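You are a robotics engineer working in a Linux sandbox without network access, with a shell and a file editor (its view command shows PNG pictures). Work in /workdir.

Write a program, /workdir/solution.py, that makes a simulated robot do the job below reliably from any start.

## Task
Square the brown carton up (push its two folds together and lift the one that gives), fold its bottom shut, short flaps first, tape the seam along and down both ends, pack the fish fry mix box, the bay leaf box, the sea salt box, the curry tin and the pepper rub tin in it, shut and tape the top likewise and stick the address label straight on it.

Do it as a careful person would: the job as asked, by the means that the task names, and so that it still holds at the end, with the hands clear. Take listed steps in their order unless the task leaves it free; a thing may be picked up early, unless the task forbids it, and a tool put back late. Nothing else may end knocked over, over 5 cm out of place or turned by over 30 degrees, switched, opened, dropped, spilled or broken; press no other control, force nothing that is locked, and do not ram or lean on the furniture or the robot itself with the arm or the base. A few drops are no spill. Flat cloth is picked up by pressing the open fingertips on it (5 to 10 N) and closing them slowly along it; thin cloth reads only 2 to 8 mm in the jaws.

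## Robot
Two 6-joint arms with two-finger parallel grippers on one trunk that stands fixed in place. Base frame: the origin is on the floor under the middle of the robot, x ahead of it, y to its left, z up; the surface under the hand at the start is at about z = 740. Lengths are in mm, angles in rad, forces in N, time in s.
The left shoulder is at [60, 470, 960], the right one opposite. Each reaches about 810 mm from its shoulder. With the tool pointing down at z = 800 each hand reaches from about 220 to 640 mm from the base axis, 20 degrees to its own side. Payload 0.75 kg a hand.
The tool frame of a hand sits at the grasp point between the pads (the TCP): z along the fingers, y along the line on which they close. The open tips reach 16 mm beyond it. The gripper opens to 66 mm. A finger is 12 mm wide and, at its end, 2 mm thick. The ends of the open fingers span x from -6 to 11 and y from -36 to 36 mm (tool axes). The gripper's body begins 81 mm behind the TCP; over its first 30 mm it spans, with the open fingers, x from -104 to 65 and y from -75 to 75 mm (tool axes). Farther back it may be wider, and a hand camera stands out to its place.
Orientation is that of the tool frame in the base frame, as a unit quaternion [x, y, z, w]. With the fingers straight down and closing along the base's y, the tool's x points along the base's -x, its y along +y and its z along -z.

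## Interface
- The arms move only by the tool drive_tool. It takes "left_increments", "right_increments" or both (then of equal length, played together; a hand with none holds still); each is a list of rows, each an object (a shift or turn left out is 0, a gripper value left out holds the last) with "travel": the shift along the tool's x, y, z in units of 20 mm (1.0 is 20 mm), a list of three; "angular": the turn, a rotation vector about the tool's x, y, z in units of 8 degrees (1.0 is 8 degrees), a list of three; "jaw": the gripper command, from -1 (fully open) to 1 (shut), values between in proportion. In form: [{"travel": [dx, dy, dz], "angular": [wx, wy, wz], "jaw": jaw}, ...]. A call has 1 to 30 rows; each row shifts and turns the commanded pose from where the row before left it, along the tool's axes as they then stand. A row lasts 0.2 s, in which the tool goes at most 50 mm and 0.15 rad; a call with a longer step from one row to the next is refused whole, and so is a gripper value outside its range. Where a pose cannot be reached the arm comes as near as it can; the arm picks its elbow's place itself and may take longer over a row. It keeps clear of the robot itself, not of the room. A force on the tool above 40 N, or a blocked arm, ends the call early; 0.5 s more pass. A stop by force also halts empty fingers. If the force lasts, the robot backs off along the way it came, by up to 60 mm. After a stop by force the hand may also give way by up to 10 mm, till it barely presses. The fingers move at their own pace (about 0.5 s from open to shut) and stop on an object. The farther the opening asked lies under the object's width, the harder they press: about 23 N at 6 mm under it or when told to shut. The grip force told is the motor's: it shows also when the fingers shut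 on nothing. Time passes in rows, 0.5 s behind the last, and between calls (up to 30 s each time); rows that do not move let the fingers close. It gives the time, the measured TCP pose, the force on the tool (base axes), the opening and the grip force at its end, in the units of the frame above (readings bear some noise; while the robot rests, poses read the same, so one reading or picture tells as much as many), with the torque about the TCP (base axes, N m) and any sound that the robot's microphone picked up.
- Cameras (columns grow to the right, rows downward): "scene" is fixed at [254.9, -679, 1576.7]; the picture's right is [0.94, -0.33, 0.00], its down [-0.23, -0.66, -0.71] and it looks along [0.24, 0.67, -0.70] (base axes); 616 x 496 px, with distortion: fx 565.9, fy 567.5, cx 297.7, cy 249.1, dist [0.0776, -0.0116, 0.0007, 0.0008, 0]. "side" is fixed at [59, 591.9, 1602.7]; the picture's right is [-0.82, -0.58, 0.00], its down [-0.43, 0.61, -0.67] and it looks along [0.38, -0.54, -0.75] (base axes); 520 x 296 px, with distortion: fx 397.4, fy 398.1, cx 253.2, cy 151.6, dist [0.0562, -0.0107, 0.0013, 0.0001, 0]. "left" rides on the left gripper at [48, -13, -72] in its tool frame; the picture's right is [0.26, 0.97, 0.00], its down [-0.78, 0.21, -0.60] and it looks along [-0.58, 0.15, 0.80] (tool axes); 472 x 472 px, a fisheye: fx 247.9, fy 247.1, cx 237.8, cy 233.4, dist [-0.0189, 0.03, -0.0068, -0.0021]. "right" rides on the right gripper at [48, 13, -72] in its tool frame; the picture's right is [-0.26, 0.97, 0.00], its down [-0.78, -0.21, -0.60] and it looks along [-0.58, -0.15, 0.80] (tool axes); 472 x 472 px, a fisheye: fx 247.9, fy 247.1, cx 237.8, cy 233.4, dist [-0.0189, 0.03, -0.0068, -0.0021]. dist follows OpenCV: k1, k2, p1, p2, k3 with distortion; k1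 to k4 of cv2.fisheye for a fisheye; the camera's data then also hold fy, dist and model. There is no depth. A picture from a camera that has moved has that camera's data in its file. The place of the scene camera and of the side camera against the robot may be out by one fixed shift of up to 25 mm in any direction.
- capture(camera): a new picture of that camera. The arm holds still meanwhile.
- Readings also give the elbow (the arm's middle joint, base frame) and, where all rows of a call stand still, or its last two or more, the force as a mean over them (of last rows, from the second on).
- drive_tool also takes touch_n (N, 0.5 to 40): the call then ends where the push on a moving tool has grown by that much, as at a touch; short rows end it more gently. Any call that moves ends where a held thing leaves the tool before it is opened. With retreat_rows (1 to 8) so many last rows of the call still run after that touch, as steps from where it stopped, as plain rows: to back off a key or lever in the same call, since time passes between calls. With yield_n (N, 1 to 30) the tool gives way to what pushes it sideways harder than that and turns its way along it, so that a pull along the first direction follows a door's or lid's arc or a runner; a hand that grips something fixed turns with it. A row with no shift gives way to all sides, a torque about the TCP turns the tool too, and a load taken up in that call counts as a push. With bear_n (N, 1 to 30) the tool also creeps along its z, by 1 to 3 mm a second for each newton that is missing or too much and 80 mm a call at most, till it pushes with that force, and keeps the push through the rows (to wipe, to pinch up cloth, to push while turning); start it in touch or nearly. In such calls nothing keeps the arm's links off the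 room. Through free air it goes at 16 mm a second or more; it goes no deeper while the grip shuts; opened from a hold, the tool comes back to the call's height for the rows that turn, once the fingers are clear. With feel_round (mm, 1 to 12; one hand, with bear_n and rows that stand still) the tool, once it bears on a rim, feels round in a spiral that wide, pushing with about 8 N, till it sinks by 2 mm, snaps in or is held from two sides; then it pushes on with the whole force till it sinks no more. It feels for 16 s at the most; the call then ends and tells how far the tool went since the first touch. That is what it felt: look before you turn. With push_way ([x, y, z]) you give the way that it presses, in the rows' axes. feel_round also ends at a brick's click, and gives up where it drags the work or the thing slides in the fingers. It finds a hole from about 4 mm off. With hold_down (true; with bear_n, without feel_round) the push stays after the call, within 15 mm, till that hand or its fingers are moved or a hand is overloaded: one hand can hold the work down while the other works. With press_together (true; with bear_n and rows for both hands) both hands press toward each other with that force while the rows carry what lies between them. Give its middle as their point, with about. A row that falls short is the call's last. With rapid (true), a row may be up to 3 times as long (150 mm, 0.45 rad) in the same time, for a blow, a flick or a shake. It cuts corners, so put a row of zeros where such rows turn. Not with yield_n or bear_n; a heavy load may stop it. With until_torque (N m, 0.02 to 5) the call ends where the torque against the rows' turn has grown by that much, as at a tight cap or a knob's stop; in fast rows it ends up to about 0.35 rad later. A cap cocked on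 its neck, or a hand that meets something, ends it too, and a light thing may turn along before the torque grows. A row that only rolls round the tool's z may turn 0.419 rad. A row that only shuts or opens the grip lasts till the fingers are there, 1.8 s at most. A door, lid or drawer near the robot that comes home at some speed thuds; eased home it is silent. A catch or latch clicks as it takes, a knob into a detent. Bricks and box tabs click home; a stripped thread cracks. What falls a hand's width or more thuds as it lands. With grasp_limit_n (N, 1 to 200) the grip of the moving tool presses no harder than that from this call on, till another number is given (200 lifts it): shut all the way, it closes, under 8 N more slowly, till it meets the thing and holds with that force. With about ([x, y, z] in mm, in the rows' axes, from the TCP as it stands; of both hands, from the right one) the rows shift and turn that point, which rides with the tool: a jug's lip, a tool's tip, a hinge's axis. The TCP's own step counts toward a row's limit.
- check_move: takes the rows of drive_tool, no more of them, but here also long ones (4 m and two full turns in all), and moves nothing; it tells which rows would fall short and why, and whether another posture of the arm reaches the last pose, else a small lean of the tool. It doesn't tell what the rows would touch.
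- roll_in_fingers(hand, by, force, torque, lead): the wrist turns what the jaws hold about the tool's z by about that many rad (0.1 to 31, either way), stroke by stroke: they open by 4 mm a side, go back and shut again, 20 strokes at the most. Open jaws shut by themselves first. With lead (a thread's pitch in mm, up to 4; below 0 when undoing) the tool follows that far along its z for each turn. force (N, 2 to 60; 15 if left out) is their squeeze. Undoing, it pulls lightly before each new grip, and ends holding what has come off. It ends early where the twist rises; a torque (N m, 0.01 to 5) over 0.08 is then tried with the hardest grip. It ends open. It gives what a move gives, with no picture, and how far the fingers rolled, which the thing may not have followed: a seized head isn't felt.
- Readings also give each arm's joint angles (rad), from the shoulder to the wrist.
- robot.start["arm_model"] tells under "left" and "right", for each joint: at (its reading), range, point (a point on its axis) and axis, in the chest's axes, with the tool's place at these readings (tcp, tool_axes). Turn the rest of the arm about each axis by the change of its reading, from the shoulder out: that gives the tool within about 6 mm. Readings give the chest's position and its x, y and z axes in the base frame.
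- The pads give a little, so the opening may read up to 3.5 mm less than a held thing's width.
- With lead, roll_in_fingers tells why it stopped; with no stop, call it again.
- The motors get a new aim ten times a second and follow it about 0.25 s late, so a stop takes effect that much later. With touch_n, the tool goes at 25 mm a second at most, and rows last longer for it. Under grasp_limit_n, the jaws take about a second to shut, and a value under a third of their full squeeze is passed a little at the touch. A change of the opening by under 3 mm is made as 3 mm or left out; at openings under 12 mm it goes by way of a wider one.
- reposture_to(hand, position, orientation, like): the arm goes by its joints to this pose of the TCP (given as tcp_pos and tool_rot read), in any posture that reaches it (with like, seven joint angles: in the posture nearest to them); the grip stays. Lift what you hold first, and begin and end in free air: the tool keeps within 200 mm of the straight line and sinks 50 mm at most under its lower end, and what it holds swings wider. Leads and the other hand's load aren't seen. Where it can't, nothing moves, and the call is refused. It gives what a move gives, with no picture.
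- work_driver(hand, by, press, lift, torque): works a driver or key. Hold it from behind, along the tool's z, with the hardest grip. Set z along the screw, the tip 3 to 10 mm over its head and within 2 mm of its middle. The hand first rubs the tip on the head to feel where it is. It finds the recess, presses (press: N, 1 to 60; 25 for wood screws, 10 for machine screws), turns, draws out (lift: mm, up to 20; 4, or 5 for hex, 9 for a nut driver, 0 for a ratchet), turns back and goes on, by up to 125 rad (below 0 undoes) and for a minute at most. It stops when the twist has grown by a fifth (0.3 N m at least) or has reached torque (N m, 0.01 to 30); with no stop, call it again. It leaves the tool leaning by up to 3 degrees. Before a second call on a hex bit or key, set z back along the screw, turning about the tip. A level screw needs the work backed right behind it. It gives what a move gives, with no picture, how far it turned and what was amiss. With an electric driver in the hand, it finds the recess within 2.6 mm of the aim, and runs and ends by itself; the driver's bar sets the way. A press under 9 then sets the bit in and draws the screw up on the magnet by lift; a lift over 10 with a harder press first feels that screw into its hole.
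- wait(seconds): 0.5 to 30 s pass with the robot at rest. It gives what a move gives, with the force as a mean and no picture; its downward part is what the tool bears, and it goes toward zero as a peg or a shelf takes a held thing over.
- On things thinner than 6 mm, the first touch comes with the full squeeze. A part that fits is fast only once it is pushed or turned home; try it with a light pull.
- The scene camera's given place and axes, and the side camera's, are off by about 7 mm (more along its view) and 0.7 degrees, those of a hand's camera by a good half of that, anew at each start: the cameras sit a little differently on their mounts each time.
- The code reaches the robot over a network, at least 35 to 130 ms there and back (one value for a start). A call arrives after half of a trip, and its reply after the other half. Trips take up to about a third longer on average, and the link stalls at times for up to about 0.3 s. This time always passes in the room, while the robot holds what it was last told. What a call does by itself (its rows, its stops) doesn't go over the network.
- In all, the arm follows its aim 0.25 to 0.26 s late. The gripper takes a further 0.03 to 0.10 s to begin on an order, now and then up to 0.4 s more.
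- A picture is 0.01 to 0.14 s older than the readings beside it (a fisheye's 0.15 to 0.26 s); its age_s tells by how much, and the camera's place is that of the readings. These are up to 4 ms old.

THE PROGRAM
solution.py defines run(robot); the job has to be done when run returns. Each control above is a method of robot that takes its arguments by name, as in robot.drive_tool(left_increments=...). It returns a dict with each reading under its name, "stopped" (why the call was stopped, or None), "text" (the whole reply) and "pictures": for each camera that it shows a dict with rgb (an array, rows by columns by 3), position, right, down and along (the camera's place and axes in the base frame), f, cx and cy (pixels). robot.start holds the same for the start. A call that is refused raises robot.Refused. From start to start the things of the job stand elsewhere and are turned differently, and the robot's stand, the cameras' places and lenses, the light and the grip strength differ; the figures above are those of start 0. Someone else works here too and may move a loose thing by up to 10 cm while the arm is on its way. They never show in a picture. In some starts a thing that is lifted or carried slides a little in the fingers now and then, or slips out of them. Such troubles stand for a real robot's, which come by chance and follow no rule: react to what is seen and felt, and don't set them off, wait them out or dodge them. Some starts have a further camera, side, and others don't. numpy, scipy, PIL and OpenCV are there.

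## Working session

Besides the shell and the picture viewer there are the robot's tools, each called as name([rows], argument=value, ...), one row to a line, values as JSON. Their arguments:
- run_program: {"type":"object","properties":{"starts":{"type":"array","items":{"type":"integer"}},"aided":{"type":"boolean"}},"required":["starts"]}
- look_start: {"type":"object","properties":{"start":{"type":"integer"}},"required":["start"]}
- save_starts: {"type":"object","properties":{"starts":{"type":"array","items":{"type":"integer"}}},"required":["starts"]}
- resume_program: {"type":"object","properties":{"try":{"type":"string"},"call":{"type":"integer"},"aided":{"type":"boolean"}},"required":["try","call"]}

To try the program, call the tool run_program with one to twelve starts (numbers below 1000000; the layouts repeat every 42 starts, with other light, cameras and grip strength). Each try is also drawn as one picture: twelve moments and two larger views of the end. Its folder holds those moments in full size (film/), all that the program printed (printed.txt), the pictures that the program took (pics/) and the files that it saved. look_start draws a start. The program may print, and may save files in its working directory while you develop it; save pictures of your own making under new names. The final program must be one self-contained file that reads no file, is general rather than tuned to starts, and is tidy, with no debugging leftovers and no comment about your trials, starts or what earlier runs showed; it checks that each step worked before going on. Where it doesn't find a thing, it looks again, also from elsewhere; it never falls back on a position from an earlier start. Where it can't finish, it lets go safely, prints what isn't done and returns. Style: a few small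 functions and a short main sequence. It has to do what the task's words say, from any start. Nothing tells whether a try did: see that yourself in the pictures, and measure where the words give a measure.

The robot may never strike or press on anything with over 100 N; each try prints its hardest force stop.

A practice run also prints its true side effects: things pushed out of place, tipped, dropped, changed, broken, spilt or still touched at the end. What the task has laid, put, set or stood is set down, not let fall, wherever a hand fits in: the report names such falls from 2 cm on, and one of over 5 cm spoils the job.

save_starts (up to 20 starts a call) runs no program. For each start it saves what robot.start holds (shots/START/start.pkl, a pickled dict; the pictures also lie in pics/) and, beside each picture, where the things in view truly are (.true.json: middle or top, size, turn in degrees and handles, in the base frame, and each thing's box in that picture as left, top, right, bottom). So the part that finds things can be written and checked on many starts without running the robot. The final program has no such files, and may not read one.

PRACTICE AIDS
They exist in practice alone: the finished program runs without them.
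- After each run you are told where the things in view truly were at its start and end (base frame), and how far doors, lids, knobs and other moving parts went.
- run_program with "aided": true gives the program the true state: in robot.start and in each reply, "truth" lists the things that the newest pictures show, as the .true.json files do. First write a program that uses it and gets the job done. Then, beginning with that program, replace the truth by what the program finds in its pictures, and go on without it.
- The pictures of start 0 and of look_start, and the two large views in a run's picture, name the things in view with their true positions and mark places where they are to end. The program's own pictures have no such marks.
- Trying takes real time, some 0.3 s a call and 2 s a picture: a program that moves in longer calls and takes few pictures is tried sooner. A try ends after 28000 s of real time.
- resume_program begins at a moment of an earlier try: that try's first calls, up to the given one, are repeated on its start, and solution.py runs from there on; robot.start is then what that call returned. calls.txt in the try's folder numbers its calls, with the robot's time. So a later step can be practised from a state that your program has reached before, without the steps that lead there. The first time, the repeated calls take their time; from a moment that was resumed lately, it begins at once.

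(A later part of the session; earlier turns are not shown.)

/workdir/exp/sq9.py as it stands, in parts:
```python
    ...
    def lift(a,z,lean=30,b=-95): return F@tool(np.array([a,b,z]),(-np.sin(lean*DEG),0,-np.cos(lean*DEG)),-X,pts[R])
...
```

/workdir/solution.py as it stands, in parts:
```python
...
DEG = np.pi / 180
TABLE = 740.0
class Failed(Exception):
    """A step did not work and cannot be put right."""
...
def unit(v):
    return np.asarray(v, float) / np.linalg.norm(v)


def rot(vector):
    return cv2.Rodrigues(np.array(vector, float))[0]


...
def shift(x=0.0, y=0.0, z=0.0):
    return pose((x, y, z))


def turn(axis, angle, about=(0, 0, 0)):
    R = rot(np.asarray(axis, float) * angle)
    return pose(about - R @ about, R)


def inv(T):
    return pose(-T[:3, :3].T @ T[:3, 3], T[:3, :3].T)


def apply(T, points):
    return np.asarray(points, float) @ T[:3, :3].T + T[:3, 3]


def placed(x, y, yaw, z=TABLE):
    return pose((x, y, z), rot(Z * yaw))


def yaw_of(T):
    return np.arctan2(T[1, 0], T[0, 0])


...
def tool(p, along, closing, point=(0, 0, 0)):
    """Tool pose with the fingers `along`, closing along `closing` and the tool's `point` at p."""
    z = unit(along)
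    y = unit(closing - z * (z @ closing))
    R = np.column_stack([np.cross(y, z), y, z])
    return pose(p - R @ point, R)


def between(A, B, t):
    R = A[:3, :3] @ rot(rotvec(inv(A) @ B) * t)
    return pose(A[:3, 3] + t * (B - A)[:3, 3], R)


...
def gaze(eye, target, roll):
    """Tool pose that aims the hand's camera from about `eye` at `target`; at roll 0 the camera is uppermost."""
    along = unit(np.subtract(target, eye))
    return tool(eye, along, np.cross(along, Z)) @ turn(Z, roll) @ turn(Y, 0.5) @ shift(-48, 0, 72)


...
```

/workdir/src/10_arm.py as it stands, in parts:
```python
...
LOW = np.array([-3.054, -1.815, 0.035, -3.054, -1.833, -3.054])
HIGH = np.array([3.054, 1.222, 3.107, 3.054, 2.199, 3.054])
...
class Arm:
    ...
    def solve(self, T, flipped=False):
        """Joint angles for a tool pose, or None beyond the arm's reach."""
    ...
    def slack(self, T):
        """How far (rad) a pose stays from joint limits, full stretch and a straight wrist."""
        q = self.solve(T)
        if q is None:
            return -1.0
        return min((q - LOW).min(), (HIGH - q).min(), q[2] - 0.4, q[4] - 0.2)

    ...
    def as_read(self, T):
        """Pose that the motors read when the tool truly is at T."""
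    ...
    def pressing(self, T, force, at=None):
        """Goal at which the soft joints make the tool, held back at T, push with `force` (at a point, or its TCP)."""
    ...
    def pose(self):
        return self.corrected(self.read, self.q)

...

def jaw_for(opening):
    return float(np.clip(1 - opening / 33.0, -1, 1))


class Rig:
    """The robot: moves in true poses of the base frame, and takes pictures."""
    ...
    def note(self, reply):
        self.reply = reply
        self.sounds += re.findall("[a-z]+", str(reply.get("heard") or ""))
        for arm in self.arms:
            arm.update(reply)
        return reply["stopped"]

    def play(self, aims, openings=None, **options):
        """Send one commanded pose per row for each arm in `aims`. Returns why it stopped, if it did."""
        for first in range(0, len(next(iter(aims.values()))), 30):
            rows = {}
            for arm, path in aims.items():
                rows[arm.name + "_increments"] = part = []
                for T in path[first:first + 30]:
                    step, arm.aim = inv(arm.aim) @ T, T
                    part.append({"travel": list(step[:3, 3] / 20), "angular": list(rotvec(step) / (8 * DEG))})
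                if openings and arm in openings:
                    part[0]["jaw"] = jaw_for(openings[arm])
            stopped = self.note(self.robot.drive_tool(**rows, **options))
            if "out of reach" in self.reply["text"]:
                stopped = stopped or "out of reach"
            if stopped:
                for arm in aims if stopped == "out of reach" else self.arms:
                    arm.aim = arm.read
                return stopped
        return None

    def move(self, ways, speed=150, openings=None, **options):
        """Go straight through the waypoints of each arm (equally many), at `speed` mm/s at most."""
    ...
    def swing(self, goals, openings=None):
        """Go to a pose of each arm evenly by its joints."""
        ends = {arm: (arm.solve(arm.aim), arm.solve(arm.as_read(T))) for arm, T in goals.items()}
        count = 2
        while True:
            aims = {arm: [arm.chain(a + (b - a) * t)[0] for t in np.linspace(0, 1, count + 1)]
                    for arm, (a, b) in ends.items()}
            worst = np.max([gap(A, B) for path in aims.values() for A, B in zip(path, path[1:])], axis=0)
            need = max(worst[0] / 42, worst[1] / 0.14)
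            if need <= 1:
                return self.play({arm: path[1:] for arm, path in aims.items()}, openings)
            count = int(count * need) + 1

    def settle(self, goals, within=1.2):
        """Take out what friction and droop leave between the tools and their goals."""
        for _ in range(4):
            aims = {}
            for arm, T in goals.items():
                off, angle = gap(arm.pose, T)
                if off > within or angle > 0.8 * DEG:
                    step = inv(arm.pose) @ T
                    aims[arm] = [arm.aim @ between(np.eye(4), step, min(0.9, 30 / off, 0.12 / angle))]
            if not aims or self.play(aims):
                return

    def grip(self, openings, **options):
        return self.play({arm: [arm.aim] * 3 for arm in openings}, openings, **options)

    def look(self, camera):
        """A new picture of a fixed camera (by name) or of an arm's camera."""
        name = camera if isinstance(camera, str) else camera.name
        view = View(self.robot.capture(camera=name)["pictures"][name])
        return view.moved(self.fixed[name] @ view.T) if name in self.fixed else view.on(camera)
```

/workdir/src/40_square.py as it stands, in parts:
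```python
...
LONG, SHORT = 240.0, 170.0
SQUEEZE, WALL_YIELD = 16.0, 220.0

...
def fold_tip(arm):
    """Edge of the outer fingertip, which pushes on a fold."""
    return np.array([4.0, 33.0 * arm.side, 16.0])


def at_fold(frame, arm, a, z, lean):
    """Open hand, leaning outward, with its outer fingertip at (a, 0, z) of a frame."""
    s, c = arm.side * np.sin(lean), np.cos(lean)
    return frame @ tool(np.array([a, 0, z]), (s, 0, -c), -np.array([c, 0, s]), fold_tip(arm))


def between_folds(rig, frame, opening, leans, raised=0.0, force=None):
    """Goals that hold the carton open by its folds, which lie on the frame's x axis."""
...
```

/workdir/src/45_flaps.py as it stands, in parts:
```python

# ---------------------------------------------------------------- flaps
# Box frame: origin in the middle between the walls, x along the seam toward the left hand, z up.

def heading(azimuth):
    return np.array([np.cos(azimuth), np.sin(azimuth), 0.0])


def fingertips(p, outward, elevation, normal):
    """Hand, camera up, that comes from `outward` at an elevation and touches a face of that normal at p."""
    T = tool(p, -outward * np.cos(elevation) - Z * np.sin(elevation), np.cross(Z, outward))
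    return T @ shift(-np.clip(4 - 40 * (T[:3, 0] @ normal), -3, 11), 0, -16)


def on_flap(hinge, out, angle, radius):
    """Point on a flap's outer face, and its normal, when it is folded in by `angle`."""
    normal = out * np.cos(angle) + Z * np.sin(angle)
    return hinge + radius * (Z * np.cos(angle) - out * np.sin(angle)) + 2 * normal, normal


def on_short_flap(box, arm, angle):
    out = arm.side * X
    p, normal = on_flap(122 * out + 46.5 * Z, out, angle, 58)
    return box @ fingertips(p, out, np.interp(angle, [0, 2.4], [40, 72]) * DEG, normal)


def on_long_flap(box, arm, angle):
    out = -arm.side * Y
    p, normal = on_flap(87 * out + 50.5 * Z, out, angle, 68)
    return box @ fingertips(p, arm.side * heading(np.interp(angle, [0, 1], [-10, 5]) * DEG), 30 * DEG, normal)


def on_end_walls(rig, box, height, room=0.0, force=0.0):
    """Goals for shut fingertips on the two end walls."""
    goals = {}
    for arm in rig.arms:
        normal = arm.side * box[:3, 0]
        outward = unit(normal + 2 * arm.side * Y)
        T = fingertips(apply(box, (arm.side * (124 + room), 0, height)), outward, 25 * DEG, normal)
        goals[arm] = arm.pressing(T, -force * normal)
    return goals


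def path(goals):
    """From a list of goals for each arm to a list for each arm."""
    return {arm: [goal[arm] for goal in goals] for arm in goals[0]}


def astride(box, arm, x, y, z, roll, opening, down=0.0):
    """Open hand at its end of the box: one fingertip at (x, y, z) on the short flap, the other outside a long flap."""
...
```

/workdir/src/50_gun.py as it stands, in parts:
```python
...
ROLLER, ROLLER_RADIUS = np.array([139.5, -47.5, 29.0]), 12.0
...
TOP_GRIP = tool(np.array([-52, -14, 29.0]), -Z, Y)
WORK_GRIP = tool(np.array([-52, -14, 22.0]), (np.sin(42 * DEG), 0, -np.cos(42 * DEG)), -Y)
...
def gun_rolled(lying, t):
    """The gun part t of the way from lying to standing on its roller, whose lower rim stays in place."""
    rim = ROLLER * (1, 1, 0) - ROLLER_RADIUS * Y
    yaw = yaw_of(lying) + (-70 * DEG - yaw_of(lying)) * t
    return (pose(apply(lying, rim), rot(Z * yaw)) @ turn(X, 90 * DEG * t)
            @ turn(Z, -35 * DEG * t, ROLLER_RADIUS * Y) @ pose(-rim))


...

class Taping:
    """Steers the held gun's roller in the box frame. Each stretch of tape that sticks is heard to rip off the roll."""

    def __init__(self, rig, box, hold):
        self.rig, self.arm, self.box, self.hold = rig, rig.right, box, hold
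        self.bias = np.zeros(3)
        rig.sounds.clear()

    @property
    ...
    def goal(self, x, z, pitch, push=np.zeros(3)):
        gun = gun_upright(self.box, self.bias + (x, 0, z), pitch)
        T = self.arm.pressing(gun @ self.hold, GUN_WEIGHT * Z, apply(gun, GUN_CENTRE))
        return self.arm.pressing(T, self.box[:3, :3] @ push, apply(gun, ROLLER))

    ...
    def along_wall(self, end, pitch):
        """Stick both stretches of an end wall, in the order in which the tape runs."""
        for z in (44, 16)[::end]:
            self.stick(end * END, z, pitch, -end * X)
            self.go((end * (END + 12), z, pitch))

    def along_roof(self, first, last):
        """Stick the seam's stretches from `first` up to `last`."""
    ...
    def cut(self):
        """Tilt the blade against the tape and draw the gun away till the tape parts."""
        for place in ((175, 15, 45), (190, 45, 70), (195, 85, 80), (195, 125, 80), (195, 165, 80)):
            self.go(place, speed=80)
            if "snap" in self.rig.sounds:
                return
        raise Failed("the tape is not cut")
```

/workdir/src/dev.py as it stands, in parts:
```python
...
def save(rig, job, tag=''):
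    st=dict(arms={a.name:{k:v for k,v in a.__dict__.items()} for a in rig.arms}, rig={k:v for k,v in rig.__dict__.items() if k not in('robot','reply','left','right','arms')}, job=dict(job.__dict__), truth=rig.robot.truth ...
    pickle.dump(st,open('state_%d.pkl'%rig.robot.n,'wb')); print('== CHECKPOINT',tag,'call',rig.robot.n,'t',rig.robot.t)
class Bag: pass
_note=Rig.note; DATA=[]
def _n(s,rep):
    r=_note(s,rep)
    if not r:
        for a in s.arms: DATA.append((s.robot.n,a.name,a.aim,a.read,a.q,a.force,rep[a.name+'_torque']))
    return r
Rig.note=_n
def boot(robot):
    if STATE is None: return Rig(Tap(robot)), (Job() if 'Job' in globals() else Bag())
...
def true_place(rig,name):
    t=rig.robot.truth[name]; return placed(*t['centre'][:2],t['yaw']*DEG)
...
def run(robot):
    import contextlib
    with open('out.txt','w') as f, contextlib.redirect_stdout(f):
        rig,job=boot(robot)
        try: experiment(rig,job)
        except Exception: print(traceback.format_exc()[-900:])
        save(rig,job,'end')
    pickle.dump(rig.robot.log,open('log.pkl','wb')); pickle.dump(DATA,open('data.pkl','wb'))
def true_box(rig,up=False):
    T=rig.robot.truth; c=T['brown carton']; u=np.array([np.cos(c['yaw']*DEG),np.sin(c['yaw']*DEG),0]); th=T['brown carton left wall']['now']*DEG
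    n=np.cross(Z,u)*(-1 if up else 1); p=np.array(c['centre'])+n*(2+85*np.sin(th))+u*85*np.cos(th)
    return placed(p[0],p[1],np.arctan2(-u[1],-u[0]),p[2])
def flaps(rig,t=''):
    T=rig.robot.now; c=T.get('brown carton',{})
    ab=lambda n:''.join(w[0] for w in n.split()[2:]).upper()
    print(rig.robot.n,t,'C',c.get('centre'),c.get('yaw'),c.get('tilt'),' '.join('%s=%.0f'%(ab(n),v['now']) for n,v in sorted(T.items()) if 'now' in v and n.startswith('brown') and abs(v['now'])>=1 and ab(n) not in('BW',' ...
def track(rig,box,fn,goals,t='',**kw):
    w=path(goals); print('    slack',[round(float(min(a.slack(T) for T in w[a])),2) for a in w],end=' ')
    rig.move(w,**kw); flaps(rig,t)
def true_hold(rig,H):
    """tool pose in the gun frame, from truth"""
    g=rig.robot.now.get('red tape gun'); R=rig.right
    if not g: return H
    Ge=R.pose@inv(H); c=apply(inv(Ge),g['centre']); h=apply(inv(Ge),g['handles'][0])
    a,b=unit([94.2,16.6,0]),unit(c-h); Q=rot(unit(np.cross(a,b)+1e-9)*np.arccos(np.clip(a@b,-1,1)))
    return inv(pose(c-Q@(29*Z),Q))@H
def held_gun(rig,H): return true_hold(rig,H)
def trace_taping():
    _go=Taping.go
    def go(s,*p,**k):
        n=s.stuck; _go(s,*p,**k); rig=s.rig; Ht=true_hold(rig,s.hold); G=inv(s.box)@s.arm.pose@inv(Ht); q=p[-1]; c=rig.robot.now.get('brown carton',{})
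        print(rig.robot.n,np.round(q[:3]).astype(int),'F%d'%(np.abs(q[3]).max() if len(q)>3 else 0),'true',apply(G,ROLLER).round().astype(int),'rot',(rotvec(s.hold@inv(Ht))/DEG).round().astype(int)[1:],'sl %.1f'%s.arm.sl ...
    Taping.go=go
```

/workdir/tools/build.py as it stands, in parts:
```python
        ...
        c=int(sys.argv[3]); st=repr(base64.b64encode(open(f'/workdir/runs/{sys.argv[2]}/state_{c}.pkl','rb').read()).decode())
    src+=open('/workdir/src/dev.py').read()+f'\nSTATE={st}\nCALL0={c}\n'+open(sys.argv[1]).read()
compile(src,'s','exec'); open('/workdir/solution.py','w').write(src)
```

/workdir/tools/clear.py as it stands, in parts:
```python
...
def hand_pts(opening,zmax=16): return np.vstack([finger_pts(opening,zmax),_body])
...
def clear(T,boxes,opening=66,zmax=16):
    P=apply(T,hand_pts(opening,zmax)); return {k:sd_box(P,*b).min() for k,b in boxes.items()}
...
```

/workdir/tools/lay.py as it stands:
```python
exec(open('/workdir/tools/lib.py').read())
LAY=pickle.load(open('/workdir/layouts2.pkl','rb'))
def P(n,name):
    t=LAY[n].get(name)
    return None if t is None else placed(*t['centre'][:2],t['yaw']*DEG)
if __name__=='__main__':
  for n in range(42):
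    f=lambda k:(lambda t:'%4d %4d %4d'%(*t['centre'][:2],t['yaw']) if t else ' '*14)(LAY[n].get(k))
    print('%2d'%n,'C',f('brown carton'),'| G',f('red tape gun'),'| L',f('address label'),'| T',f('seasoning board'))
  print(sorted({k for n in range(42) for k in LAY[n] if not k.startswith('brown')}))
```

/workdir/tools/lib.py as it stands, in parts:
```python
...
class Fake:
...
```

```bash
cd /workdir; python3 - <<'E'
import re
p='src/10_arm.py'; s=open(p).read()
s=s.replace('''        """Send one commanded pose per row for each arm in `aims`. Returns why it stopped, if it did."""''','''        """Send one commanded pose per row for each arm in `aims`. Returns whether a touch ended it."""''')
s=s.replace('''            if "out of reach" in self.reply["text"]:
                stopped = stopped or "out of reach"
            if stopped:
                for arm in aims if stopped == "out of reach" else self.arms:
                    arm.aim = arm.read
                return stopped
        return None
''','''            if stopped or "out of reach" in self.reply["text"]:
                for arm in self.arms if stopped else aims:
                    arm.aim = arm.read
                if stopped and "as was asked" in stopped:
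                    return True
                raise Failed(stopped or "a pose is out of reach")
        return False
''')
s=s.replace('''            if not aims or self.play(aims):
                return
''','''            if not aims:
                return
            self.play(aims)
''')
s=s.replace('''        ends = {arm: (arm.solve(arm.aim), arm.solve(arm.as_read(T))) for arm, T in goals.items()}
''','''        ends = {arm: (arm.solve(arm.aim), arm.solve(arm.as_read(T))) for arm, T in goals.items()}
''')
s=s.replace('''    def grip(self, openings, **options):''','''    def lift(self, height, *arms, **options):
        self.move({arm: shift(z=height) @ arm.goal for arm in arms}, **options)

    def grip(self, openings, **options):''')
s=s.replace('''def jaw_for(opening):''','''def path(goals):
    """From a list of goals for each arm to a list for each arm."""
    return {arm: [goal[arm] for goal in goals] for arm in goals[0]}


def jaw_for(opening):''')
open(p,'w').write(s)

open('src/35_find.py','w').write('''

# ---------------------------------------------------------------- finding things

def views_of(rig, target, arms):
    """Pictures of a place, taken by the given hands from above and their own side."""
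    rig.swing({arm: gaze(target + (-50, 210 * arm.side, 310), target, np.pi) for arm in arms})
    rig.note(rig.robot.wait(seconds=0.5))
    return [rig.look(arm) for arm in arms]
''')

s=open('src/40_square.py').read()
s+='''

def crack_open(rig, flat):
    """Push the two folds together, with the fingertips at the height of their creases, and lift them."""
    frame, folds = flat @ shift(y=-2), {rig.left: (-120, 3.5), rig.right: (290, 9.5)}

    def beside(arm, room, z):
        return at_fold(frame, arm, folds[arm][0] - arm.side * room, z, 18 * DEG)

    rig.swing({arm: beside(arm, 9, 130) for arm in rig.arms}, {arm: 66 for arm in rig.arms})
    rig.move({arm: beside(arm, 9, 20) for arm in rig.arms})
    crease = {}
    for arm in rig.arms:
        if not rig.move({arm: beside(arm, 9, -15)}, 20, touch_n=8):
            raise Failed("the table is not felt")
        crease[arm] = apply(arm.pose, fold_tip(arm))[2] - TABLE - 0.7 + folds[arm][1]
    goals = {arm: beside(arm, 4, crease[arm]) for arm in rig.arms}
    rig.move(goals, 40)
    rig.settle(goals, 0.7)
    rig.move({arm: arm.pressing(beside(arm, -1, crease[arm]), SQUEEZE * arm.side * flat[:3, 0]) for arm in rig.arms}, 40)
    for z, slope, opening, leans in ((19, 4, 7, (17, 22)), (42, 5.6, 18, (26, 28))):
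        rig.move(between_folds(rig, frame @ shift(85, 0, z) @ turn(Y, -slope * DEG), opening * DEG, leans), 45)
    return 390 < fold_span(rig) < 407


def stand_up(rig, flat, spot):
    """Roll the opening carton upright between its folds, bottom up, bend it past square and set it down."""
    start, end = flat @ shift(85, -2), placed(*spot, -90 * DEG)

    def held(frame, z, opening, leans, roll, raised, force=None):
        return between_folds(rig, frame @ shift(z=z) @ turn(X, -roll * DEG), opening * DEG, leans, raised, force)

    def yawed(t, z, opening, force=None):
        return held(end @ turn(Z, 36 * t * DEG), z, opening, (90 - 16 * t, 90 + 22 * t), 90, 24, force)

    goals = [held(start, 85, 28, (50, 50), 0, 0)]
    goals += [held(between(start, end, (roll + 15) / 105), 135 + 45 * np.sin(roll * DEG), 38 + roll / 3.5, (90, 90), roll, 0)
              for roll in range(0, 91, 15)]
    rig.move(path(goals + [held(end, 165, 70, (90, 90), 90, 12), yawed(0, 148, 76)]), 130)
    rig.move(path([yawed(t, 148, 76 + 26 * t) for t in np.linspace(0.125, 1, 8)]), 80)
    rig.move(path([yawed(1, 139, 102), yawed(1, 139, 80, 0), yawed(1, 139, 45, 0)]), 50)
    rig.move({arm: shift(z=40) @ arm.goal @ shift(z=-40) for arm in rig.arms})
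    return placed(*spot, 99 * DEG, BOTTOM_UP)


def square_up(rig, job):
    flat = find_flat(rig, job.flat)
    if not crack_open(rig, flat):
        raise Failed("the carton does not open")
    box = find_box(rig, stand_up(rig, flat, job.spot))
    prefold(rig, box)
    job.box = find_box(rig, box)
'''
s=s.replace('SQUEEZE, WALL_YIELD','BOTTOM_UP, TOP_UP = TABLE + 135.5, TABLE + 52.5\nSQUEEZE, WALL_YIELD',1)
open('src/40_square.py','w').write(s)

open('src/45_flaps.py','w').write('''

# ---------------------------------------------------------------- flaps
# Box frame: origin in the middle between the walls, x along the seam toward the left hand, z up.

def heading(azimuth):
    return np.array([np.cos(azimuth), np.sin(azimuth), 0.0])


def fingertips(p, outward, elevation, normal):
    """Hand, camera up, that comes from `outward` at an elevation and touches a face of that normal at p."""
    T = tool(p, -outward * np.cos(elevation) - Z * np.sin(elevation), np.cross(Z, outward))
    return T @ shift(-np.clip(4 - 40 * (T[:3, 0] @ normal), -3, 11), 0, -16)


def on_flap(hinge, out, angle, radius):
    """Point on a flap's outer face, and its normal, when it is folded in by `angle`."""
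    normal = out * np.cos(angle) + Z * np.sin(angle)
    return hinge + radius * (Z * np.cos(angle) - out * np.sin(angle)) + 2 * normal, normal


def on_short_flap(box, arm, angle):
    out = arm.side * X
    p, normal = on_flap(122 * out + 46.5 * Z, out, angle * DEG, 58)
    return box @ fingertips(p, out, np.interp(angle, [0, 137], [40, 72]) * DEG, normal)


def on_near_flap(box, arm, angle, force):
    p, normal = on_flap(87 * Y + 50.5 * Z, Y, angle * DEG, 55)
    return arm.pressing(box @ fingertips(p, unit(Y - X), 50 * DEG, normal), -force * box[:3, :3] @ normal)


def on_far_flap(box, arm, angle, force):
    """Open hand whose one fingertip pushes the far flap; when that is shut, the other rests on the near flap."""
    p, normal = on_flap(-87 * Y + 50.5 * Z, -Y, angle * DEG, np.interp(angle, [45, 90], [66, 54]))
    return arm.pressing(box @ tool(p + 80 * X, -X - 1.3 * Z, -Y, (11, 33, 16)), -force * box[:3, :3] @ normal)


def beside_seam(box, arm, force):
    """Shut left hand that holds the box down by its far flap, out of the tape gun's way."""
    T = tool(np.array([30, -68, 52.5]), (-1, 1, -1.5), -X - Y, (11, 0, 16))
    return arm.pressing(box @ T, -force * Z)


def astride(box, arm, x, y, z, roll, opening, down=0.0):
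    """Open hand at its end of the box: one fingertip at (x, y, z) on the short flap, the other outside a long flap."""
    out, slope = arm.side * X, 24 * DEG
    T = tool(np.array([arm.side * x, -arm.side * y, z]), -out * np.cos(slope) - Z * np.sin(slope), np.cross(Z, out))
    return arm.pressing(box @ T @ turn(Z, roll * DEG) @ shift(-4, -1 - opening / 2, -16), -down * Z)


def prefold(rig, box):
    """Fold the short flaps in once, which breaks their creases and forces the walls square."""
    rig.swing({arm: shift(z=50) @ on_short_flap(box, arm, -35) for arm in rig.arms}, {arm: 30 for arm in rig.arms})
    angles = (-30, 0, 15, 30, 45, 60, 75, 90, 60, 30, 0)
    rig.move({arm: [on_short_flap(box, arm, angle) for angle in angles] for arm in rig.arms}, 90)
    rig.lift(60, *rig.arms)


def fold_flaps(rig, box):
    """Hold the short flaps down with one finger of each hand while the other finger rolls a long flap over them."""
    def go(arms, *places, **options):
        rig.move({arm: [astride(box, arm, *place) for place in places] for arm in arms}, 80, **options)

    rig.swing({arm: astride(box, arm, 170, 42, 150, 10, 66) for arm in rig.arms}, {arm: 66 for arm in rig.arms})
    go(rig.arms, (150, 42, 110, 10, 66), (120, 42, 102, 10, 66), (100, 40, 96, 10, 66, 2), (86, 40, 80, 10, 66, 5),
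       (80, 38, 62, 15, 66, 7), (80, 38, 50, 20, 66, 9))
    for arm in rig.right, rig.left:
        go([arm], (82, 35, 50, 45, 66, 10))
        go([arm], (82, 35, 50, 50, 50, 10), (84, 35, 50, 75, 50, 11), (86, 35, 49, 100, 50, 12), openings={arm: 50})
        go([arm], (88, 38, 54, 100, 50, 5), (115, 40, 56, 100, 50, 4), (142, 42, 56, 100, 50, 4),
           (142, 42, 30, 100, 50, 6), (140, 42, 6, 100, 50, 10))
    go(rig.arms, (145, 42, 40, 100, 50), (190, 42, 100, 90, 50), (200, 42, 160, 90, 50))


def shut_long_flaps(rig, box):
    """Shut the long flaps and leave the left hand holding both down."""
    left, right = rig.arms
    rig.swing({right: shift(z=70) @ on_near_flap(box, right, 25, 0), left: shift(z=80) @ on_far_flap(box, left, 0, 0)},
              {right: 0, left: 66})
    rig.move({right: [on_near_flap(box, right, *step) for step in ((25, 0), (50, 2), (70, 5), (90, 10))]}, 80)
    steps = ((0, 0), (25, 1), (45, 6), (60, 6), (75, 7), (90, 10))
    rig.move({left: [on_far_flap(box, left, *step) for step in steps]}, 80)
    rig.lift(100, right)
''')

open('src/48_carry.py','w').write('''

# ---------------------------------------------------------------- moving the box

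CORNER = np.array([124.0, -89.0, 0.0])


def on_end_walls(rig, box, room=0.0, force=0.0):
    """Goals for shut fingertips on the two end walls."""
    goals = {}
    for arm in rig.arms:
        normal = arm.side * box[:3, 0]
        T = fingertips(apply(box, (arm.side * (124 + room), 0, 22)), unit(normal + 2 * arm.side * Y), 25 * DEG, normal)
        goals[arm] = arm.pressing(T, -force * normal)
    return goals


def carry_box(rig, box, to):
    """Clamp the box between its end walls and set it down at another place."""
    rig.swing(on_end_walls(rig, shift(z=130) @ box, 60), {arm: 14 for arm in rig.arms})
    rig.move(path([on_end_walls(rig, box, 50), on_end_walls(rig, box, 10)]))
    rig.move(on_end_walls(rig, box, 0, 7), 40)
    lifted = [shift(z=15) @ between(box, to, t) for t in np.linspace(0, 1, 7)]
    rig.move(path([on_end_walls(rig, T, 0, 7) for T in lifted + [to]]), 80)
    rig.move(path([on_end_walls(rig, to, 12), on_end_walls(rig, to, 50), on_end_walls(rig, shift(z=130) @ to, 60)]), 100)
    return find_box(rig, to)


def on_corners(rig, box, room=0.0, force=0.0):
    """Goals for open hands astride two opposite edges of the box, leaning toward where the arms come from."""
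    goals = {}
    for arm in rig.arms:
        out = arm.side * unit(X - Y)
        want = box[:3, :3].T @ unit(heading((78 if arm.side > 0 else -92) * DEG) + 0.53 * Z)
        swerve = np.clip(np.arctan2(np.cross(out, want)[2], out @ want), -0.4, 0.4)
        rise, level = np.clip(np.arcsin(want[2]), -0.45, 0.45), rot(Z * swerve) @ out
        middle = arm.side * CORNER - 13 * Z - 33 * rot(-Z * swerve) @ out + room * level
        T = tool(middle, -level * np.cos(rise) - Z * np.sin(rise), np.cross(level, Z), (4, 0, 16))
        goals[arm] = arm.pressing(box @ T, -force * box[:3, :3] @ unit(arm.side * CORNER))
    return goals


def turn_over(rig, box, spot):
    """Turn the box over about the diagonal between two opposite edges."""
    yaw = 80 * DEG - yaw_of(box) - 2 * np.arctan2(CORNER[1], CORNER[0])
    way = []
    for t in np.linspace(0, 1, 25):
        height = np.interp(t, [0, 0.2, 0.75, 1], [BOTTOM_UP - 13, 950, 950, TOP_UP + 13])
        R = rot(Z * yaw * t ** 2) @ box[:3, :3] @ rot(unit(CORNER) * np.pi * np.clip((t - 0.05) / 0.85, 0, 1))
        way.append(pose(np.r_[box[:2, 3] + t * (spot - box[:2, 3]), height], R) @ shift(z=13))
    rig.swing(on_corners(rig, shift(z=130) @ box, 70), {arm: 66 for arm in rig.arms})
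    rig.move(path([on_corners(rig, box, 60), on_corners(rig, box, 10)]))
    rig.move(on_corners(rig, box, 0, 8), 40)
    rig.move(path([on_corners(rig, T, 0, 8) for T in way]), 100)
    rig.move(path([on_corners(rig, way[-1], 12), on_corners(rig, way[-1], 60),
                   on_corners(rig, shift(z=130) @ way[-1], 70)]), 100)
    return find_box(rig, placed(*spot, 80 * DEG, TOP_UP))
''')

s=open('src/50_gun.py').read()
s=s.replace('''    yaw = yaw_of(lying) + (-70 * DEG - yaw_of(lying)) * t
    return (pose(apply(lying, rim), rot(Z * yaw)) @ turn(X, 90 * DEG * t)
            @ turn(Z, -35 * DEG * t, ROLLER_RADIUS * Y) @ pose(-rim))
''','''    return (lying @ pose(rim) @ turn(Z, -35 * DEG * t) @ turn(X, 90 * DEG * t)
            @ turn(Z, -35 * DEG * t, ROLLER_RADIUS * Y) @ pose(-rim))
''')
s=s.replace('''class Taping:''','''def parking_place(arm, flat, gun):
    """Where the gun is clear of the carton and lies right for the wrist."""
    x, y = np.clip(gun[0, 3], 380, 470), min(-465, apply(flat, (290, 0, 0))[1] - 175)
    return placed(x, y, np.arctan2(y - arm.shoulder[1], x - 150) - 36 * DEG)


def grasp_gun(rig, guess, grip):
    """Take the lying gun by its handle. Returns where it lies."""
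    arm = rig.right
    rig.swing({arm: shift(z=200) @ guess @ grip}, {arm: 56})
    gun = find_gun(rig, guess)
    rig.move({arm: [shift(z=100) @ gun @ grip, shift(z=30) @ gun @ grip]})
    rig.move({arm: gun @ grip}, 60)
    rig.settle({arm: gun @ grip})
    rig.grip({arm: 0})
    if not 17 < arm.opening < 28:
        raise Failed("the tape gun is not in the hand")
    return gun


def slide_gun(rig, guess, to):
    """Slide the lying gun over the table."""
    arm, gun = rig.right, grasp_gun(rig, guess, TOP_GRIP)
    rig.move({arm: [shift(z=3) @ between(gun, to, t) @ TOP_GRIP for t in np.linspace(0.2, 1, 5)]}, 80)
    rig.grip({arm: 56})
    rig.lift(200, arm)
    return to


def take_gun(rig, guess):
    """Roll the gun upright on the table, where its weight cannot twist it in the fingers, and lift it."""
    arm, gun = rig.right, grasp_gun(rig, guess, WORK_GRIP)
    hold = inv(gun) @ arm.pose
    rig.move({arm: [gun_rolled(gun, t) @ hold for t in np.linspace(0.1, 1, 10)]}, 120)
    rig.lift(120, arm)
    return held_gun(rig, hold)


def lay_gun(rig, hold, place):
    arm = rig.right
    rig.swing({arm: shift(z=150) @ gun_rolled(place, 1) @ hold})
    hold = held_gun(rig, hold)
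    rig.move({arm: shift(z=25) @ gun_rolled(place, 1) @ hold})
    rig.move({arm: [shift(z=3) @ gun_rolled(place, t) @ hold for t in np.linspace(1, 0, 11)]}, 100)
    rig.grip({arm: 56})
    rig.lift(200, arm)


class Taping:''')
s+='''

def tape_seam(rig, box, hold):
    """Run the tape up one end wall, along the seam and down the other, while the left hand holds the box."""
    left, taping = rig.left, Taping(rig, box, hold)
    rig.swing({rig.right: taping.goal(-175, 90, 110)})
    taping.along_wall(-1, 110)
    taping.go((-146, 78, 100), speed=80)
    taping.along_roof(0, 5)
    rig.lift(60, left, speed=60)
    rig.swing({left: shift(z=60) @ beside_seam(box, left, 0)}, {left: 0})
    rig.move({left: [shift(z=20) @ beside_seam(box, left, 0), beside_seam(box, left, 9)]}, 80)
    taping.along_roof(5, 12)
    taping.go((135, 82, 60), (150, 65, 35), speed=80)
    taping.along_wall(1, 35)
    taping.cut()
    taping.go((150, 190, 80), (-100, 190, 90), speed=150)
    rig.lift(120, left)
    return taping.hold
'''
open('src/50_gun.py','w').write(s)

open('src/90_main.py','w').write('''

# ---------------------------------------------------------------- the job

def look_round(rig, job):
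    job.flat = calibrate(rig, find_flat(rig, None))
    job.spot = np.array([np.clip(job.flat[0, 3] + 70, 365, 415), -100])
    job.gun = job.gun_home = find_gun(rig, None)


def make_room(rig, job):
    job.gun = slide_gun(rig, job.gun, parking_place(rig.right, job.flat, job.gun))


def fold_shut(rig, job):
    fold_flaps(rig, job.box)
    box = find_box(rig, job.box)
    job.box = carry_box(rig, box, placed(*job.spot, 140 * DEG, box[2, 3]))


def tape_shut(rig, job):
    shut_long_flaps(rig, job.box)
    job.box = find_box(rig, job.box, [rig.right])
    hold = tape_seam(rig, job.box, take_gun(rig, job.gun))
    lay_gun(rig, hold, job.gun)


def set_upright(rig, job):
    box = turn_over(rig, find_box(rig, job.box), job.spot + (10, 60))
    job.box = carry_box(rig, box, placed(*(job.spot + (0, 60)), 102 * DEG, TOP_UP))


def put_gun_back(rig, job):
    slide_gun(rig, job.gun, job.gun_home)


STEPS = (("looking round", look_round),
         ("making room", make_room),
         ("squaring the carton up", square_up),
         ("folding the bottom shut", fold_shut),
         ("taping the bottom", tape_shut),
         ("turning the carton over", set_upright),
         ("putting the tape gun back", put_gun_back))
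''')

s=open('src/dev.py').read()
s=s[:s.index('def true_box(')]+'''def flaps(rig,t=''):
    T=rig.robot.now; c=T.get('brown carton',{})
    ab=lambda n:''.join(w[0] for w in n.split()[2:]).upper()
    print(rig.robot.n,t,'C',c.get('centre'),c.get('yaw'),c.get('tilt'),' '.join('%s=%.0f'%(ab(n),v['now']) for n,v in sorted(T.items()) if 'now' in v and n.startswith('brown') and abs(v['now'])>=1 and ab(n) not in('BW','RW')))
def track(rig,box,fn,goals,t='',**kw):
    w=path(goals); print('    slack',[round(float(min(a.slack(T) for T in w[a])),2) for a in w],end=' ')
    rig.move(w,**kw); flaps(rig,t)
def true_box(rig,guess):
    T=rig.robot.now; up='bottom' if guess[2,3]>830 else 'top'; P={}; A=[]; c=[]
    for w in('front','back','left','right'):
        t=T.get('brown carton %s %s flap'%(w,up))
        if t:
            p=np.array(t['pivot'],float); P[w]=p; long=w in('front','back'); a=unit(np.array(t['axis'])*(1,1,0)); n=np.cross(Z,a); n*=np.sign(n@(p-guess[:3,3]))
            c.append(p-n*(87 if long else 122))
            a=a if long else n
            A+=[a*np.sign(a@guess[:3,0])]*(100 if long else 1)
    if not A: print('   no flap in truth',list(T)); return guess
    m=np.mean(c,0)
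    for u,v in(('left','right'),('front','back')):
        if u in P and v in P: m=(P[u]+P[v])/2
    a=np.mean(A,0); return placed(m[0],m[1],np.arctan2(a[1],a[0]),guess[2,3])
def true_hold(rig,H):
    """tool pose in the gun frame, from truth"""
    g=rig.robot.now.get('red tape gun'); R=rig.right
    if not g: print('   no gun in truth'); return H
    Ge=R.pose@inv(H); c=apply(inv(Ge),g['centre']); h=apply(inv(Ge),g['handles'][0])
    a,b=unit([94.2,16.6,0]),unit(c-h); Q=rot(unit(np.cross(a,b)+1e-9)*np.arccos(np.clip(a@b,-1,1)))
    return inv(pose(c-Q@(29*Z),Q))@H
SHOTS=[]
def keep(rig,tag,views,**more):
    SHOTS.append(dict(tag=tag,n=rig.robot.n,views=[v.__dict__ for v in views],truth=dict(rig.robot.now),**more))
def fmt(T): return '(%.0f %.0f %.0f)'%(T[0,3],T[1,3],yaw_of(T)/DEG)
def dev_box(rig,guess,arms=None):
    views=views_of(rig,guess[:3,3],arms or rig.arms); B=true_box(rig,guess); keep(rig,'box',views,guess=guess,true=B)
    flaps(rig,'box '+fmt(guess)+'->'+fmt(B)); return B
def dev_flat(rig,guess):
    if 'brown carton' not in rig.robot.truth: views_of(rig,np.array([400,-100,740.]),rig.arms)
    return true_place(rig,'brown carton') if guess is None else guess
def dev_gun(rig,guess):
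    if guess is None:
        c=true_place(rig,'brown carton')[:3,3]+(18,-400,0); rig.swing({rig.right:gaze(c+(-60,30,330),c,np.pi)})
    v=rig.look(rig.right); keep(rig,'gun',[v],guess=guess)
    if 'red tape gun' not in rig.robot.now: print('   no gun in truth'); return guess
    G=true_place(rig,'red tape gun'); print(rig.robot.n,'gun',guess is not None and fmt(guess),'->',fmt(G)); return G
def dev_held(rig,H):
    v=rig.look(rig.right); Ht=true_hold(rig,H); keep(rig,'held',[v],guess=H,true=Ht,tool=rig.right.pose); return Ht
for _n_,_f_ in dict(find_box=dev_box,find_flat=dev_flat,find_gun=dev_gun,held_gun=dev_held).items(): globals().setdefault(_n_,_f_)
def steps(rig,job,first,last):
    for k,(name,step) in list(enumerate(STEPS))[first:last+1]:
        step(rig,job); save(rig,job,'%d %s'%(k,name))
'''+s[s.index('def trace_taping'):]
s=s.replace("pickle.dump(DATA,open('data.pkl','wb'))","pickle.dump(SHOTS,open('shots.pkl','wb'))")
s=s.replace("print(traceback.format_exc()[-900:])","print('\\n'.join(l for l in traceback.format_exc().split('\\n')[3:] if not l.startswith('    ')).replace('File \"','').replace('solution.py\",','')[-600:])")
s=s.replace("""        except Exception: print(""","""        except Exception: flaps(rig,'FAILED'); print(""")
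s=s.replace("""        save(rig,job,'end')""","""        save(rig,job,'end'); print('min slack',{k:v for k,v in SLACK.items() if v[0]<0.15})""")
s=s.replace("""_note=Rig.note; DATA=[]
def _n(s,rep):
    r=_note(s,rep)
    if not r:
        for a in s.arms: DATA.append((s.robot.n,a.name,a.aim,a.read,a.q,a.force,rep[a.name+'_torque']))
    return r
Rig.note=_n
""","""_play=Rig.play; SLACK={}
def _p(s,aims,*a,**k):
    import sys
    f=sys._getframe(1)
    while f.f_code.co_name in('move','swing','settle','grip','lift','go'): f=f.f_back
    for arm,way in aims.items():
        key=f.f_code.co_name+arm.name[0].upper(); v=(round(float(min(arm.slack(T) for T in way)),2),s.robot.n); SLACK[key]=min(v,SLACK.get(key,v))
    return _play(s,aims,*a,**k)
Rig.play=_p
""")
open('src/dev.py','w').write(s)
E
cat > tools/dry.py <<'E'
# dry run over all layouts: slack per function
import sys,io,contextlib
exec(open('/workdir/tools/lay.py').read().split("if __name__")[0]); exec(open('/workdir/tools/clear.py').read())
class Dry:
    Refused=RuntimeError
    def __init__(s,n): s.start=Fake(n).start; s.n=0; s.t=0
class Bag: pass
SL={}; HP=hand_pts(66)[::5]; cur=[0]; KO={}
def play(s,aims,openings=None,**o):
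    f=sys._getframe(1)
    while f.f_code.co_name in('move','swing','settle','grip','lift','go','<lambda>'): f=f.f_back
    for arm,way in aims.items():
        key=f.f_code.co_name+':%d'%f.f_lineno+arm.name[0].upper(); qs=[arm.solve(T) for T in [arm.aim]+way]
        v=min(arm.slack(T) for T in way)
        if all(q is not None for q in qs) and np.abs(np.diff(qs,axis=0)).max()>.6: v=min(v,-0.5)
        SL.setdefault(key,{}); SL[key][cur[0]]=min(v,SL[key].get(cur[0],9))
        c=min(min(np.maximum(p[:,0]-172,p[:,2]-836).min(),p[p.shape[0]//2:,2].min()-740) for p in [apply(T,HP) for T in way[::2]])
        KO.setdefault(key,{}); KO[key][cur[0]]=min(c,KO[key].get(cur[0],999))
        arm.aim=arm.read=way[-1]; arm.q=qs[-1] if qs[-1] is not None else arm.q
        if openings and arm in openings: arm.opening=max(openings[arm],22)
    s.robot.t+=0.2*len(way)+0.7
    s.sounds+=['rip','snap']
    return 'touch_n' in o
Rig.play=play; Rig.note=lambda s,r:None; Rig.look=lambda s,c:None; Dry.wait=lambda s,**k:None
def find_box(rig,g,arms=None,**k): views_of(rig,g[:3,3],arms or rig.arms); return g
def find_flat(rig,g): return P(cur[0],'brown carton')
def calibrate(rig,f): return f
def find_gun(rig,g): return g if g is not None else placed(*(P(cur[0],'brown carton')[:2,3]+(18,-400)),np.random.uniform(-25,25)*DEG)
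def held_gun(rig,H): return H
def fold_span(rig): return 403
for _f in glob.glob('/workdir/tools/dry_more.py'): exec(open(_f).read())
N=[int(a) for a in sys.argv[1:]] or [n for n in range(42) if n!=18]
for n in N:
    cur[0]=n; np.random.seed(n); rig=Rig(Dry(n)); job=Bag()
    try:
        for name,step in STEPS: step(rig,job)
    except Failed as e: print(n,name,e)
print('time',rig.robot.t)
for k,v in SL.items():
    bad={n:round(float(x),2) for n,x in sorted(v.items(),key=lambda t:t[1]) if x<0.15}; ko={n:round(float(x)) for n,x in sorted(KO[k].items(),key=lambda t:t[1]) if x<12}
    if bad or ko: print(k,len(bad),dict(list(bad.items())[:4]),'keep-out',len(ko),dict(list(ko.items())[:3]))
E
time python3 tools/dry.py
```

```text
0 squaring the carton up the left arm cannot reach [ 378.   56. 1119.]
1 squaring the carton up the left arm cannot reach [ 378.   56. 1119.]
2 squaring the carton up the left arm cannot reach [ 378.   56. 1119.]
4 squaring the carton up the left arm cannot reach [ 378.   56. 1119.]
5 squaring the carton up the left arm cannot reach [ 378.   56. 1119.]
6 squaring the carton up the left arm cannot reach [ 378.   56. 1119.]
7 squaring the carton up the left arm cannot reach [ 378.   56. 1119.]
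8 squaring the carton up the left arm cannot reach [ 378.   56. 1119.]
9 squaring the carton up the left arm cannot reach [ 378.   56. 1119.]
10 squaring the carton up the left arm cannot reach [ 378.   56. 1119.]
11 squaring the carton up the left arm cannot reach [ 378.   56. 1119.]
13 squaring the carton up the left arm cannot reach [ 378.   56. 1119.]
14 squaring the carton up the left arm cannot reach [ 378.   56. 1119.]
15 squaring the carton up the left arm cannot reach [ 374.   56. 1119.]
16 squaring the carton up the left arm cannot reach [ 378.   56. 1119.]
17 squaring the carton up the left arm cannot reach [ 378.   56. 1119.]
19 squaring the carton up the left arm cannot reach [ 376.   56. 1119.]
20 squaring the carton up the left arm cannot reach [ 378.   56. 1119.]
21 squaring the carton up the left arm cannot reach [ 378.   56. 1119.]
22 squaring the carton up the left arm cannot reach [ 378.   56. 1119.]
23 squaring the carton up the left arm cannot reach [ 378.   56. 1119.]
24 squaring the carton up the left arm cannot reach [ 378.   56. 1119.]
25 squaring the carton up the left arm cannot reach [ 378.   56. 1119.]
26 squaring the carton up the left arm cannot reach [528.  92. 895.]
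27 squaring the carton up the left arm cannot reach [ 378.   56. 1119.]
28 squaring the carton up the left arm cannot reach [ 378.   56. 1119.]
29 squaring the carton up the left arm cannot reach [ 378.   56. 1119.]
30 squaring the carton up the left arm cannot reach [ 378.   56. 1119.]
31 squaring the carton up the left arm cannot reach [ 378.   56. 1119.]
32 squaring the carton up the left arm cannot reach [ 378.   56. 1119.]
33 squaring the carton up the left arm cannot reach [ 378.   56. 1119.]
34 squaring the carton up the left arm cannot reach [ 378.   56. 1119.]
35 squaring the carton up the left arm cannot reach [ 378.   56. 1119.]
36 squaring the carton up the left arm cannot reach [ 378.   56. 1119.]
37 squaring the carton up the left arm cannot reach [ 378.   56. 1119.]
38 squaring the carton up the left arm cannot reach [ 378.   56. 1119.]
39 squaring the carton up the left arm cannot reach [ 378.   56. 1119.]
40 squaring the carton up the left arm cannot reach [ 378.   56. 1119.]
41 squaring the carton up the left arm cannot reach [ 378.   56. 1119.]
time 41.49999999999999
grasp_gun:34R 1 {4: -0.0} keep-out 0 {}
grasp_gun:36R 0 {} keep-out 1 {12: 10}
grasp_gun:37R 0 {} keep-out 1 {12: 10}
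grasp_gun:39R 0 {} keep-out 1 {12: 10}
crack_open:48L 1 {35: 0.14} keep-out 0 {}
crack_open:49L 3 {12: 0.02, 19: 0.08, 35: 0.14} keep-out 0 {}
crack_open:52L 4 {12: -0.09, 19: -0.01, 35: 0.08, 8: 0.13} keep-out 1 {12: 5}
crack_open:52R 1 {21: 0.13} keep-out 0 {}
crack_open:56L 4 {12: -0.08, 19: -0.01, 35: 0.07, 8: 0.13} keep-out 1 {12: 6}
crack_open:56R 1 {21: 0.14} keep-out 0 {}
crack_open:58L 5 {12: -0.1, 19: -0.01, 35: 0.03, 8: 0.1} keep-out 1 {12: 9}
crack_open:58R 1 {21: 0.15} keep-out 0 {}
crack_open:60L 10 {12: -0.12, 31: -0.06, 0: -0.05, 19: -0.01} keep-out 1 {12: 10}
stand_up:77L 7 {0: -0.5, 31: -0.5, 3: -0.0, 12: 0.08} keep-out 0 {}
views_of:7L 2 {12: 0.01, 3: 0.02} keep-out 0 {}
carry_box:25L 2 {12: -0.05, 3: -0.04} keep-out 0 {}
lay_gun:69R 0 {} keep-out 1 {12: 10}
lay_gun:70R 0 {} keep-out 1 {12: 10}
real	0m10.163s
user	0m9.791s
sys	0m0.248s
```

```bash
cd /workdir; python3 - <<'E'
s=open('tools/dry.py').read()
s=s.replace("        SL.setdefault(key,{});","""        if v<0.15:
            q=arm.solve(min(way,key=arm.slack)); WHY[key,cur[0]]='far' if q is None else ['-1','-2','-3','-4','-5','-6','+1','+2','+3','+4','+5','+6','elb','wr'][np.argmin(np.r_[q-LOW,HIGH-q,q[2]-.4,q[4]-.2])]
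        SL.setdefault(key,{});""").replace("SL={};","SL={}; WHY={};").replace("{n:round(float(x),2) for n,x in sorted(v.items()","{n:'%.2f %s'%(x,WHY[k,n]) for n,x in sorted(v.items()")
s=s.replace("except Failed as e: print(n,name,e)","except Failed as e: ERR.setdefault(name,[]).append((n,str(e)[4:]))").replace("for n in N:","ERR={}\nfor n in N:").replace("print('time'","for k,v in ERR.items(): print(k,len(v),v[:3])\nprint('time'")
open('tools/dry.py','w').write(s)
E
cat > /tmp/v.py <<'E'
exec(open('/workdir/tools/lay.py').read().split("if __name__")[0]); exec(open('/workdir/tools/clear.py').read())
for arm in (AL,AR):
  res=[]
  for dx in(-140,-100,-60,-20,20):
    for dy in(150,200,250,300):
      for dz in(220,260,300):
        for roll in(180,135,-135):
          s=min(arm.slack(gaze(np.array([x+dx,y+dy*arm.side,z+dz]),np.array([x,y,z]),roll*DEG)) for x in(355,430) for y,z in((-115,875),(-100,793),(-30,793)))
          res.append((round(s,2),dx,dy,dz,roll))
  print(arm.name,[tuple(map(float,r)) for r in sorted(res,reverse=True) if r[0]>.2 and r[4]==180][:40])
E
python3 /tmp/v.py | sed 's/\.0//g'
```

```text
left [(0.82, -60, 300, 260, 180), (0.78, -140, 250, 260, 180), (0.77, -140, 300, 300, 180), (0.76, -100, 300, 260, 180), (0.76, -100, 250, 260, 180), (0.73, -20, 300, 220, 180), (0.71, -140, 300, 260, 180), (0.7, -100, 300, 300, 180), (0.69, -60, 250, 220, 180), (0.68, -20, 300, 260, 180), (0.67, 20, 300, 220, 180), (0.66, -100, 200, 220, 180), (0.66, -140, 200, 220, 180), (0.64, -140, 250, 300, 180), (0.63, -60, 300, 220, 180), (0.61, -20, 250, 220, 180), (0.61, -60, 300, 300, 180), (0.61, -100, 250, 220, 180), (0.6, -140, 200, 260, 180), (0.58, -60, 250, 260, 180), (0.56, -140, 250, 220, 180), (0.55, -100, 300, 220, 180), (0.51, -100, 250, 300, 180), (0.49, -140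, 300, 220, 180), (0.45, -140, 150, 220, 180), (0.44, 20, 300, 260, 180), (0.44, -60, 200, 220, 180), (0.42, -20, 300, 300, 180), (0.38, -100, 200, 260, 180), (0.36, 20, 250, 220, 180), (0.34, -20, 250, 260, 180), (0.29, -140, 200, 300, 180), (0.26, -60, 250, 300, 180)]
right [(0.84, -140, 200, 260, 180), (0.82, -20, 200, 220, 180), (0.82, -100, 250, 260, 180), (0.81, -60, 150, 220, 180), (0.8, -20, 300, 220, 180), (0.79, -20, 250, 220, 180), (0.79, -100, 200, 260, 180), (0.79, -100, 150, 220, 180), (0.79, -140, 250, 260, 180), (0.78, -140, 150, 260, 180), (0.77, -60, 200, 220, 180), (0.77, -100, 300, 260, 180), (0.76, -60, 250, 260, 180), (0.74, 20, 250, 220, 180), (0.74, -60, 300, 260, 180), (0.74, -140, 300, 260, 180), (0.73, 20, 200, 220, 180), (0.73, -20, 150, 220, 180), (0.72, -60, 300, 220, 180), (0.72, -60, 200, 260, 180), (0.72, -140, 150, 220, 180), (0.71, 20, 300, 220, 180), (0.7, -60, 250, 220, 180), (0.7, -100, 150, 260, 180), (0.69, -20, 250, 260, 180), (0.69, -100, 200, 220, 180), (0.67, -20, 300, 260, 180), (0.67, -140, 250, 300, 180), (0.66, 20, 150, 220, 180), (0.65, -20, 200, 260, 180), (0.65, -140, 200, 300, 180), (0.64, -100, 300, 220, 180), (0.64, -100, 250, 300, 180), (0.64, -140, 200, 220, 180), (0.63, -100, 250, 220, 180), (0.63, -140, 300, 300, 180), (0.62, -100, 300, 300, 180), (0.61, 20, 250, 260, 180), (0.61, -60, 150, 260, 180), (0.6, -100, 200, 300, 180)]
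```

```bash
cd /workdir; sed -i 's/target + (-50, 210 \* arm.side, 310)/target + (-100, 250 * arm.side, 270)/' src/35_find.py; python3 tools/dry.py
```

```text
squaring the carton up 1 [(26, 'left arm cannot reach [528.  92. 895.]')]
time 289.4000000000004
grasp_gun:34R 1 {4: '-0.00 elb'} keep-out 0 {}
grasp_gun:36R 0 {} keep-out 5 {12: 10, 19: 10, 20: 10}
grasp_gun:37R 0 {} keep-out 5 {12: 10, 19: 10, 20: 10}
grasp_gun:39R 0 {} keep-out 5 {12: 10, 19: 10, 20: 10}
crack_open:48L 1 {35: '0.14 elb'} keep-out 0 {}
crack_open:49L 3 {12: '0.02 wr', 19: '0.08 wr', 35: '0.14 +2'} keep-out 0 {}
crack_open:52L 4 {12: '-0.09 wr', 19: '-0.01 wr', 35: '0.08 +2', 8: '0.13 +2'} keep-out 1 {12: 5}
crack_open:52R 1 {21: '0.13 wr'} keep-out 0 {}
crack_open:56L 4 {12: '-0.08 wr', 19: '-0.01 wr', 35: '0.07 +2', 8: '0.13 +2'} keep-out 1 {12: 6}
crack_open:56R 1 {21: '0.14 wr'} keep-out 0 {}
crack_open:58L 5 {12: '-0.10 wr', 19: '-0.01 wr', 35: '0.03 +2', 8: '0.10 +2'} keep-out 1 {12: 9}
crack_open:58R 1 {21: '0.15 wr'} keep-out 0 {}
crack_open:60L 10 {12: '-0.12 wr', 31: '-0.06 wr', 0: '-0.05 wr', 19: '-0.01 wr'} keep-out 1 {12: 10}
stand_up:77L 7 {0: '-0.50 wr', 31: '-0.50 wr', 3: '-0.00 wr', 12: '0.08 wr'} keep-out 0 {}
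views_of:7L 40 {12: '-0.00 wr', 3: '0.00 wr', 15: '0.09 wr', 19: '0.10 wr'} keep-out 0 {}
carry_box:25L 40 {12: '-0.05 wr', 3: '-0.04 wr', 15: '0.05 wr', 19: '0.05 wr'} keep-out 0 {}
lay_gun:69R 0 {} keep-out 5 {12: 10, 19: 10, 20: 10}
lay_gun:70R 0 {} keep-out 5 {12: 10, 19: 10, 20: 10}
```

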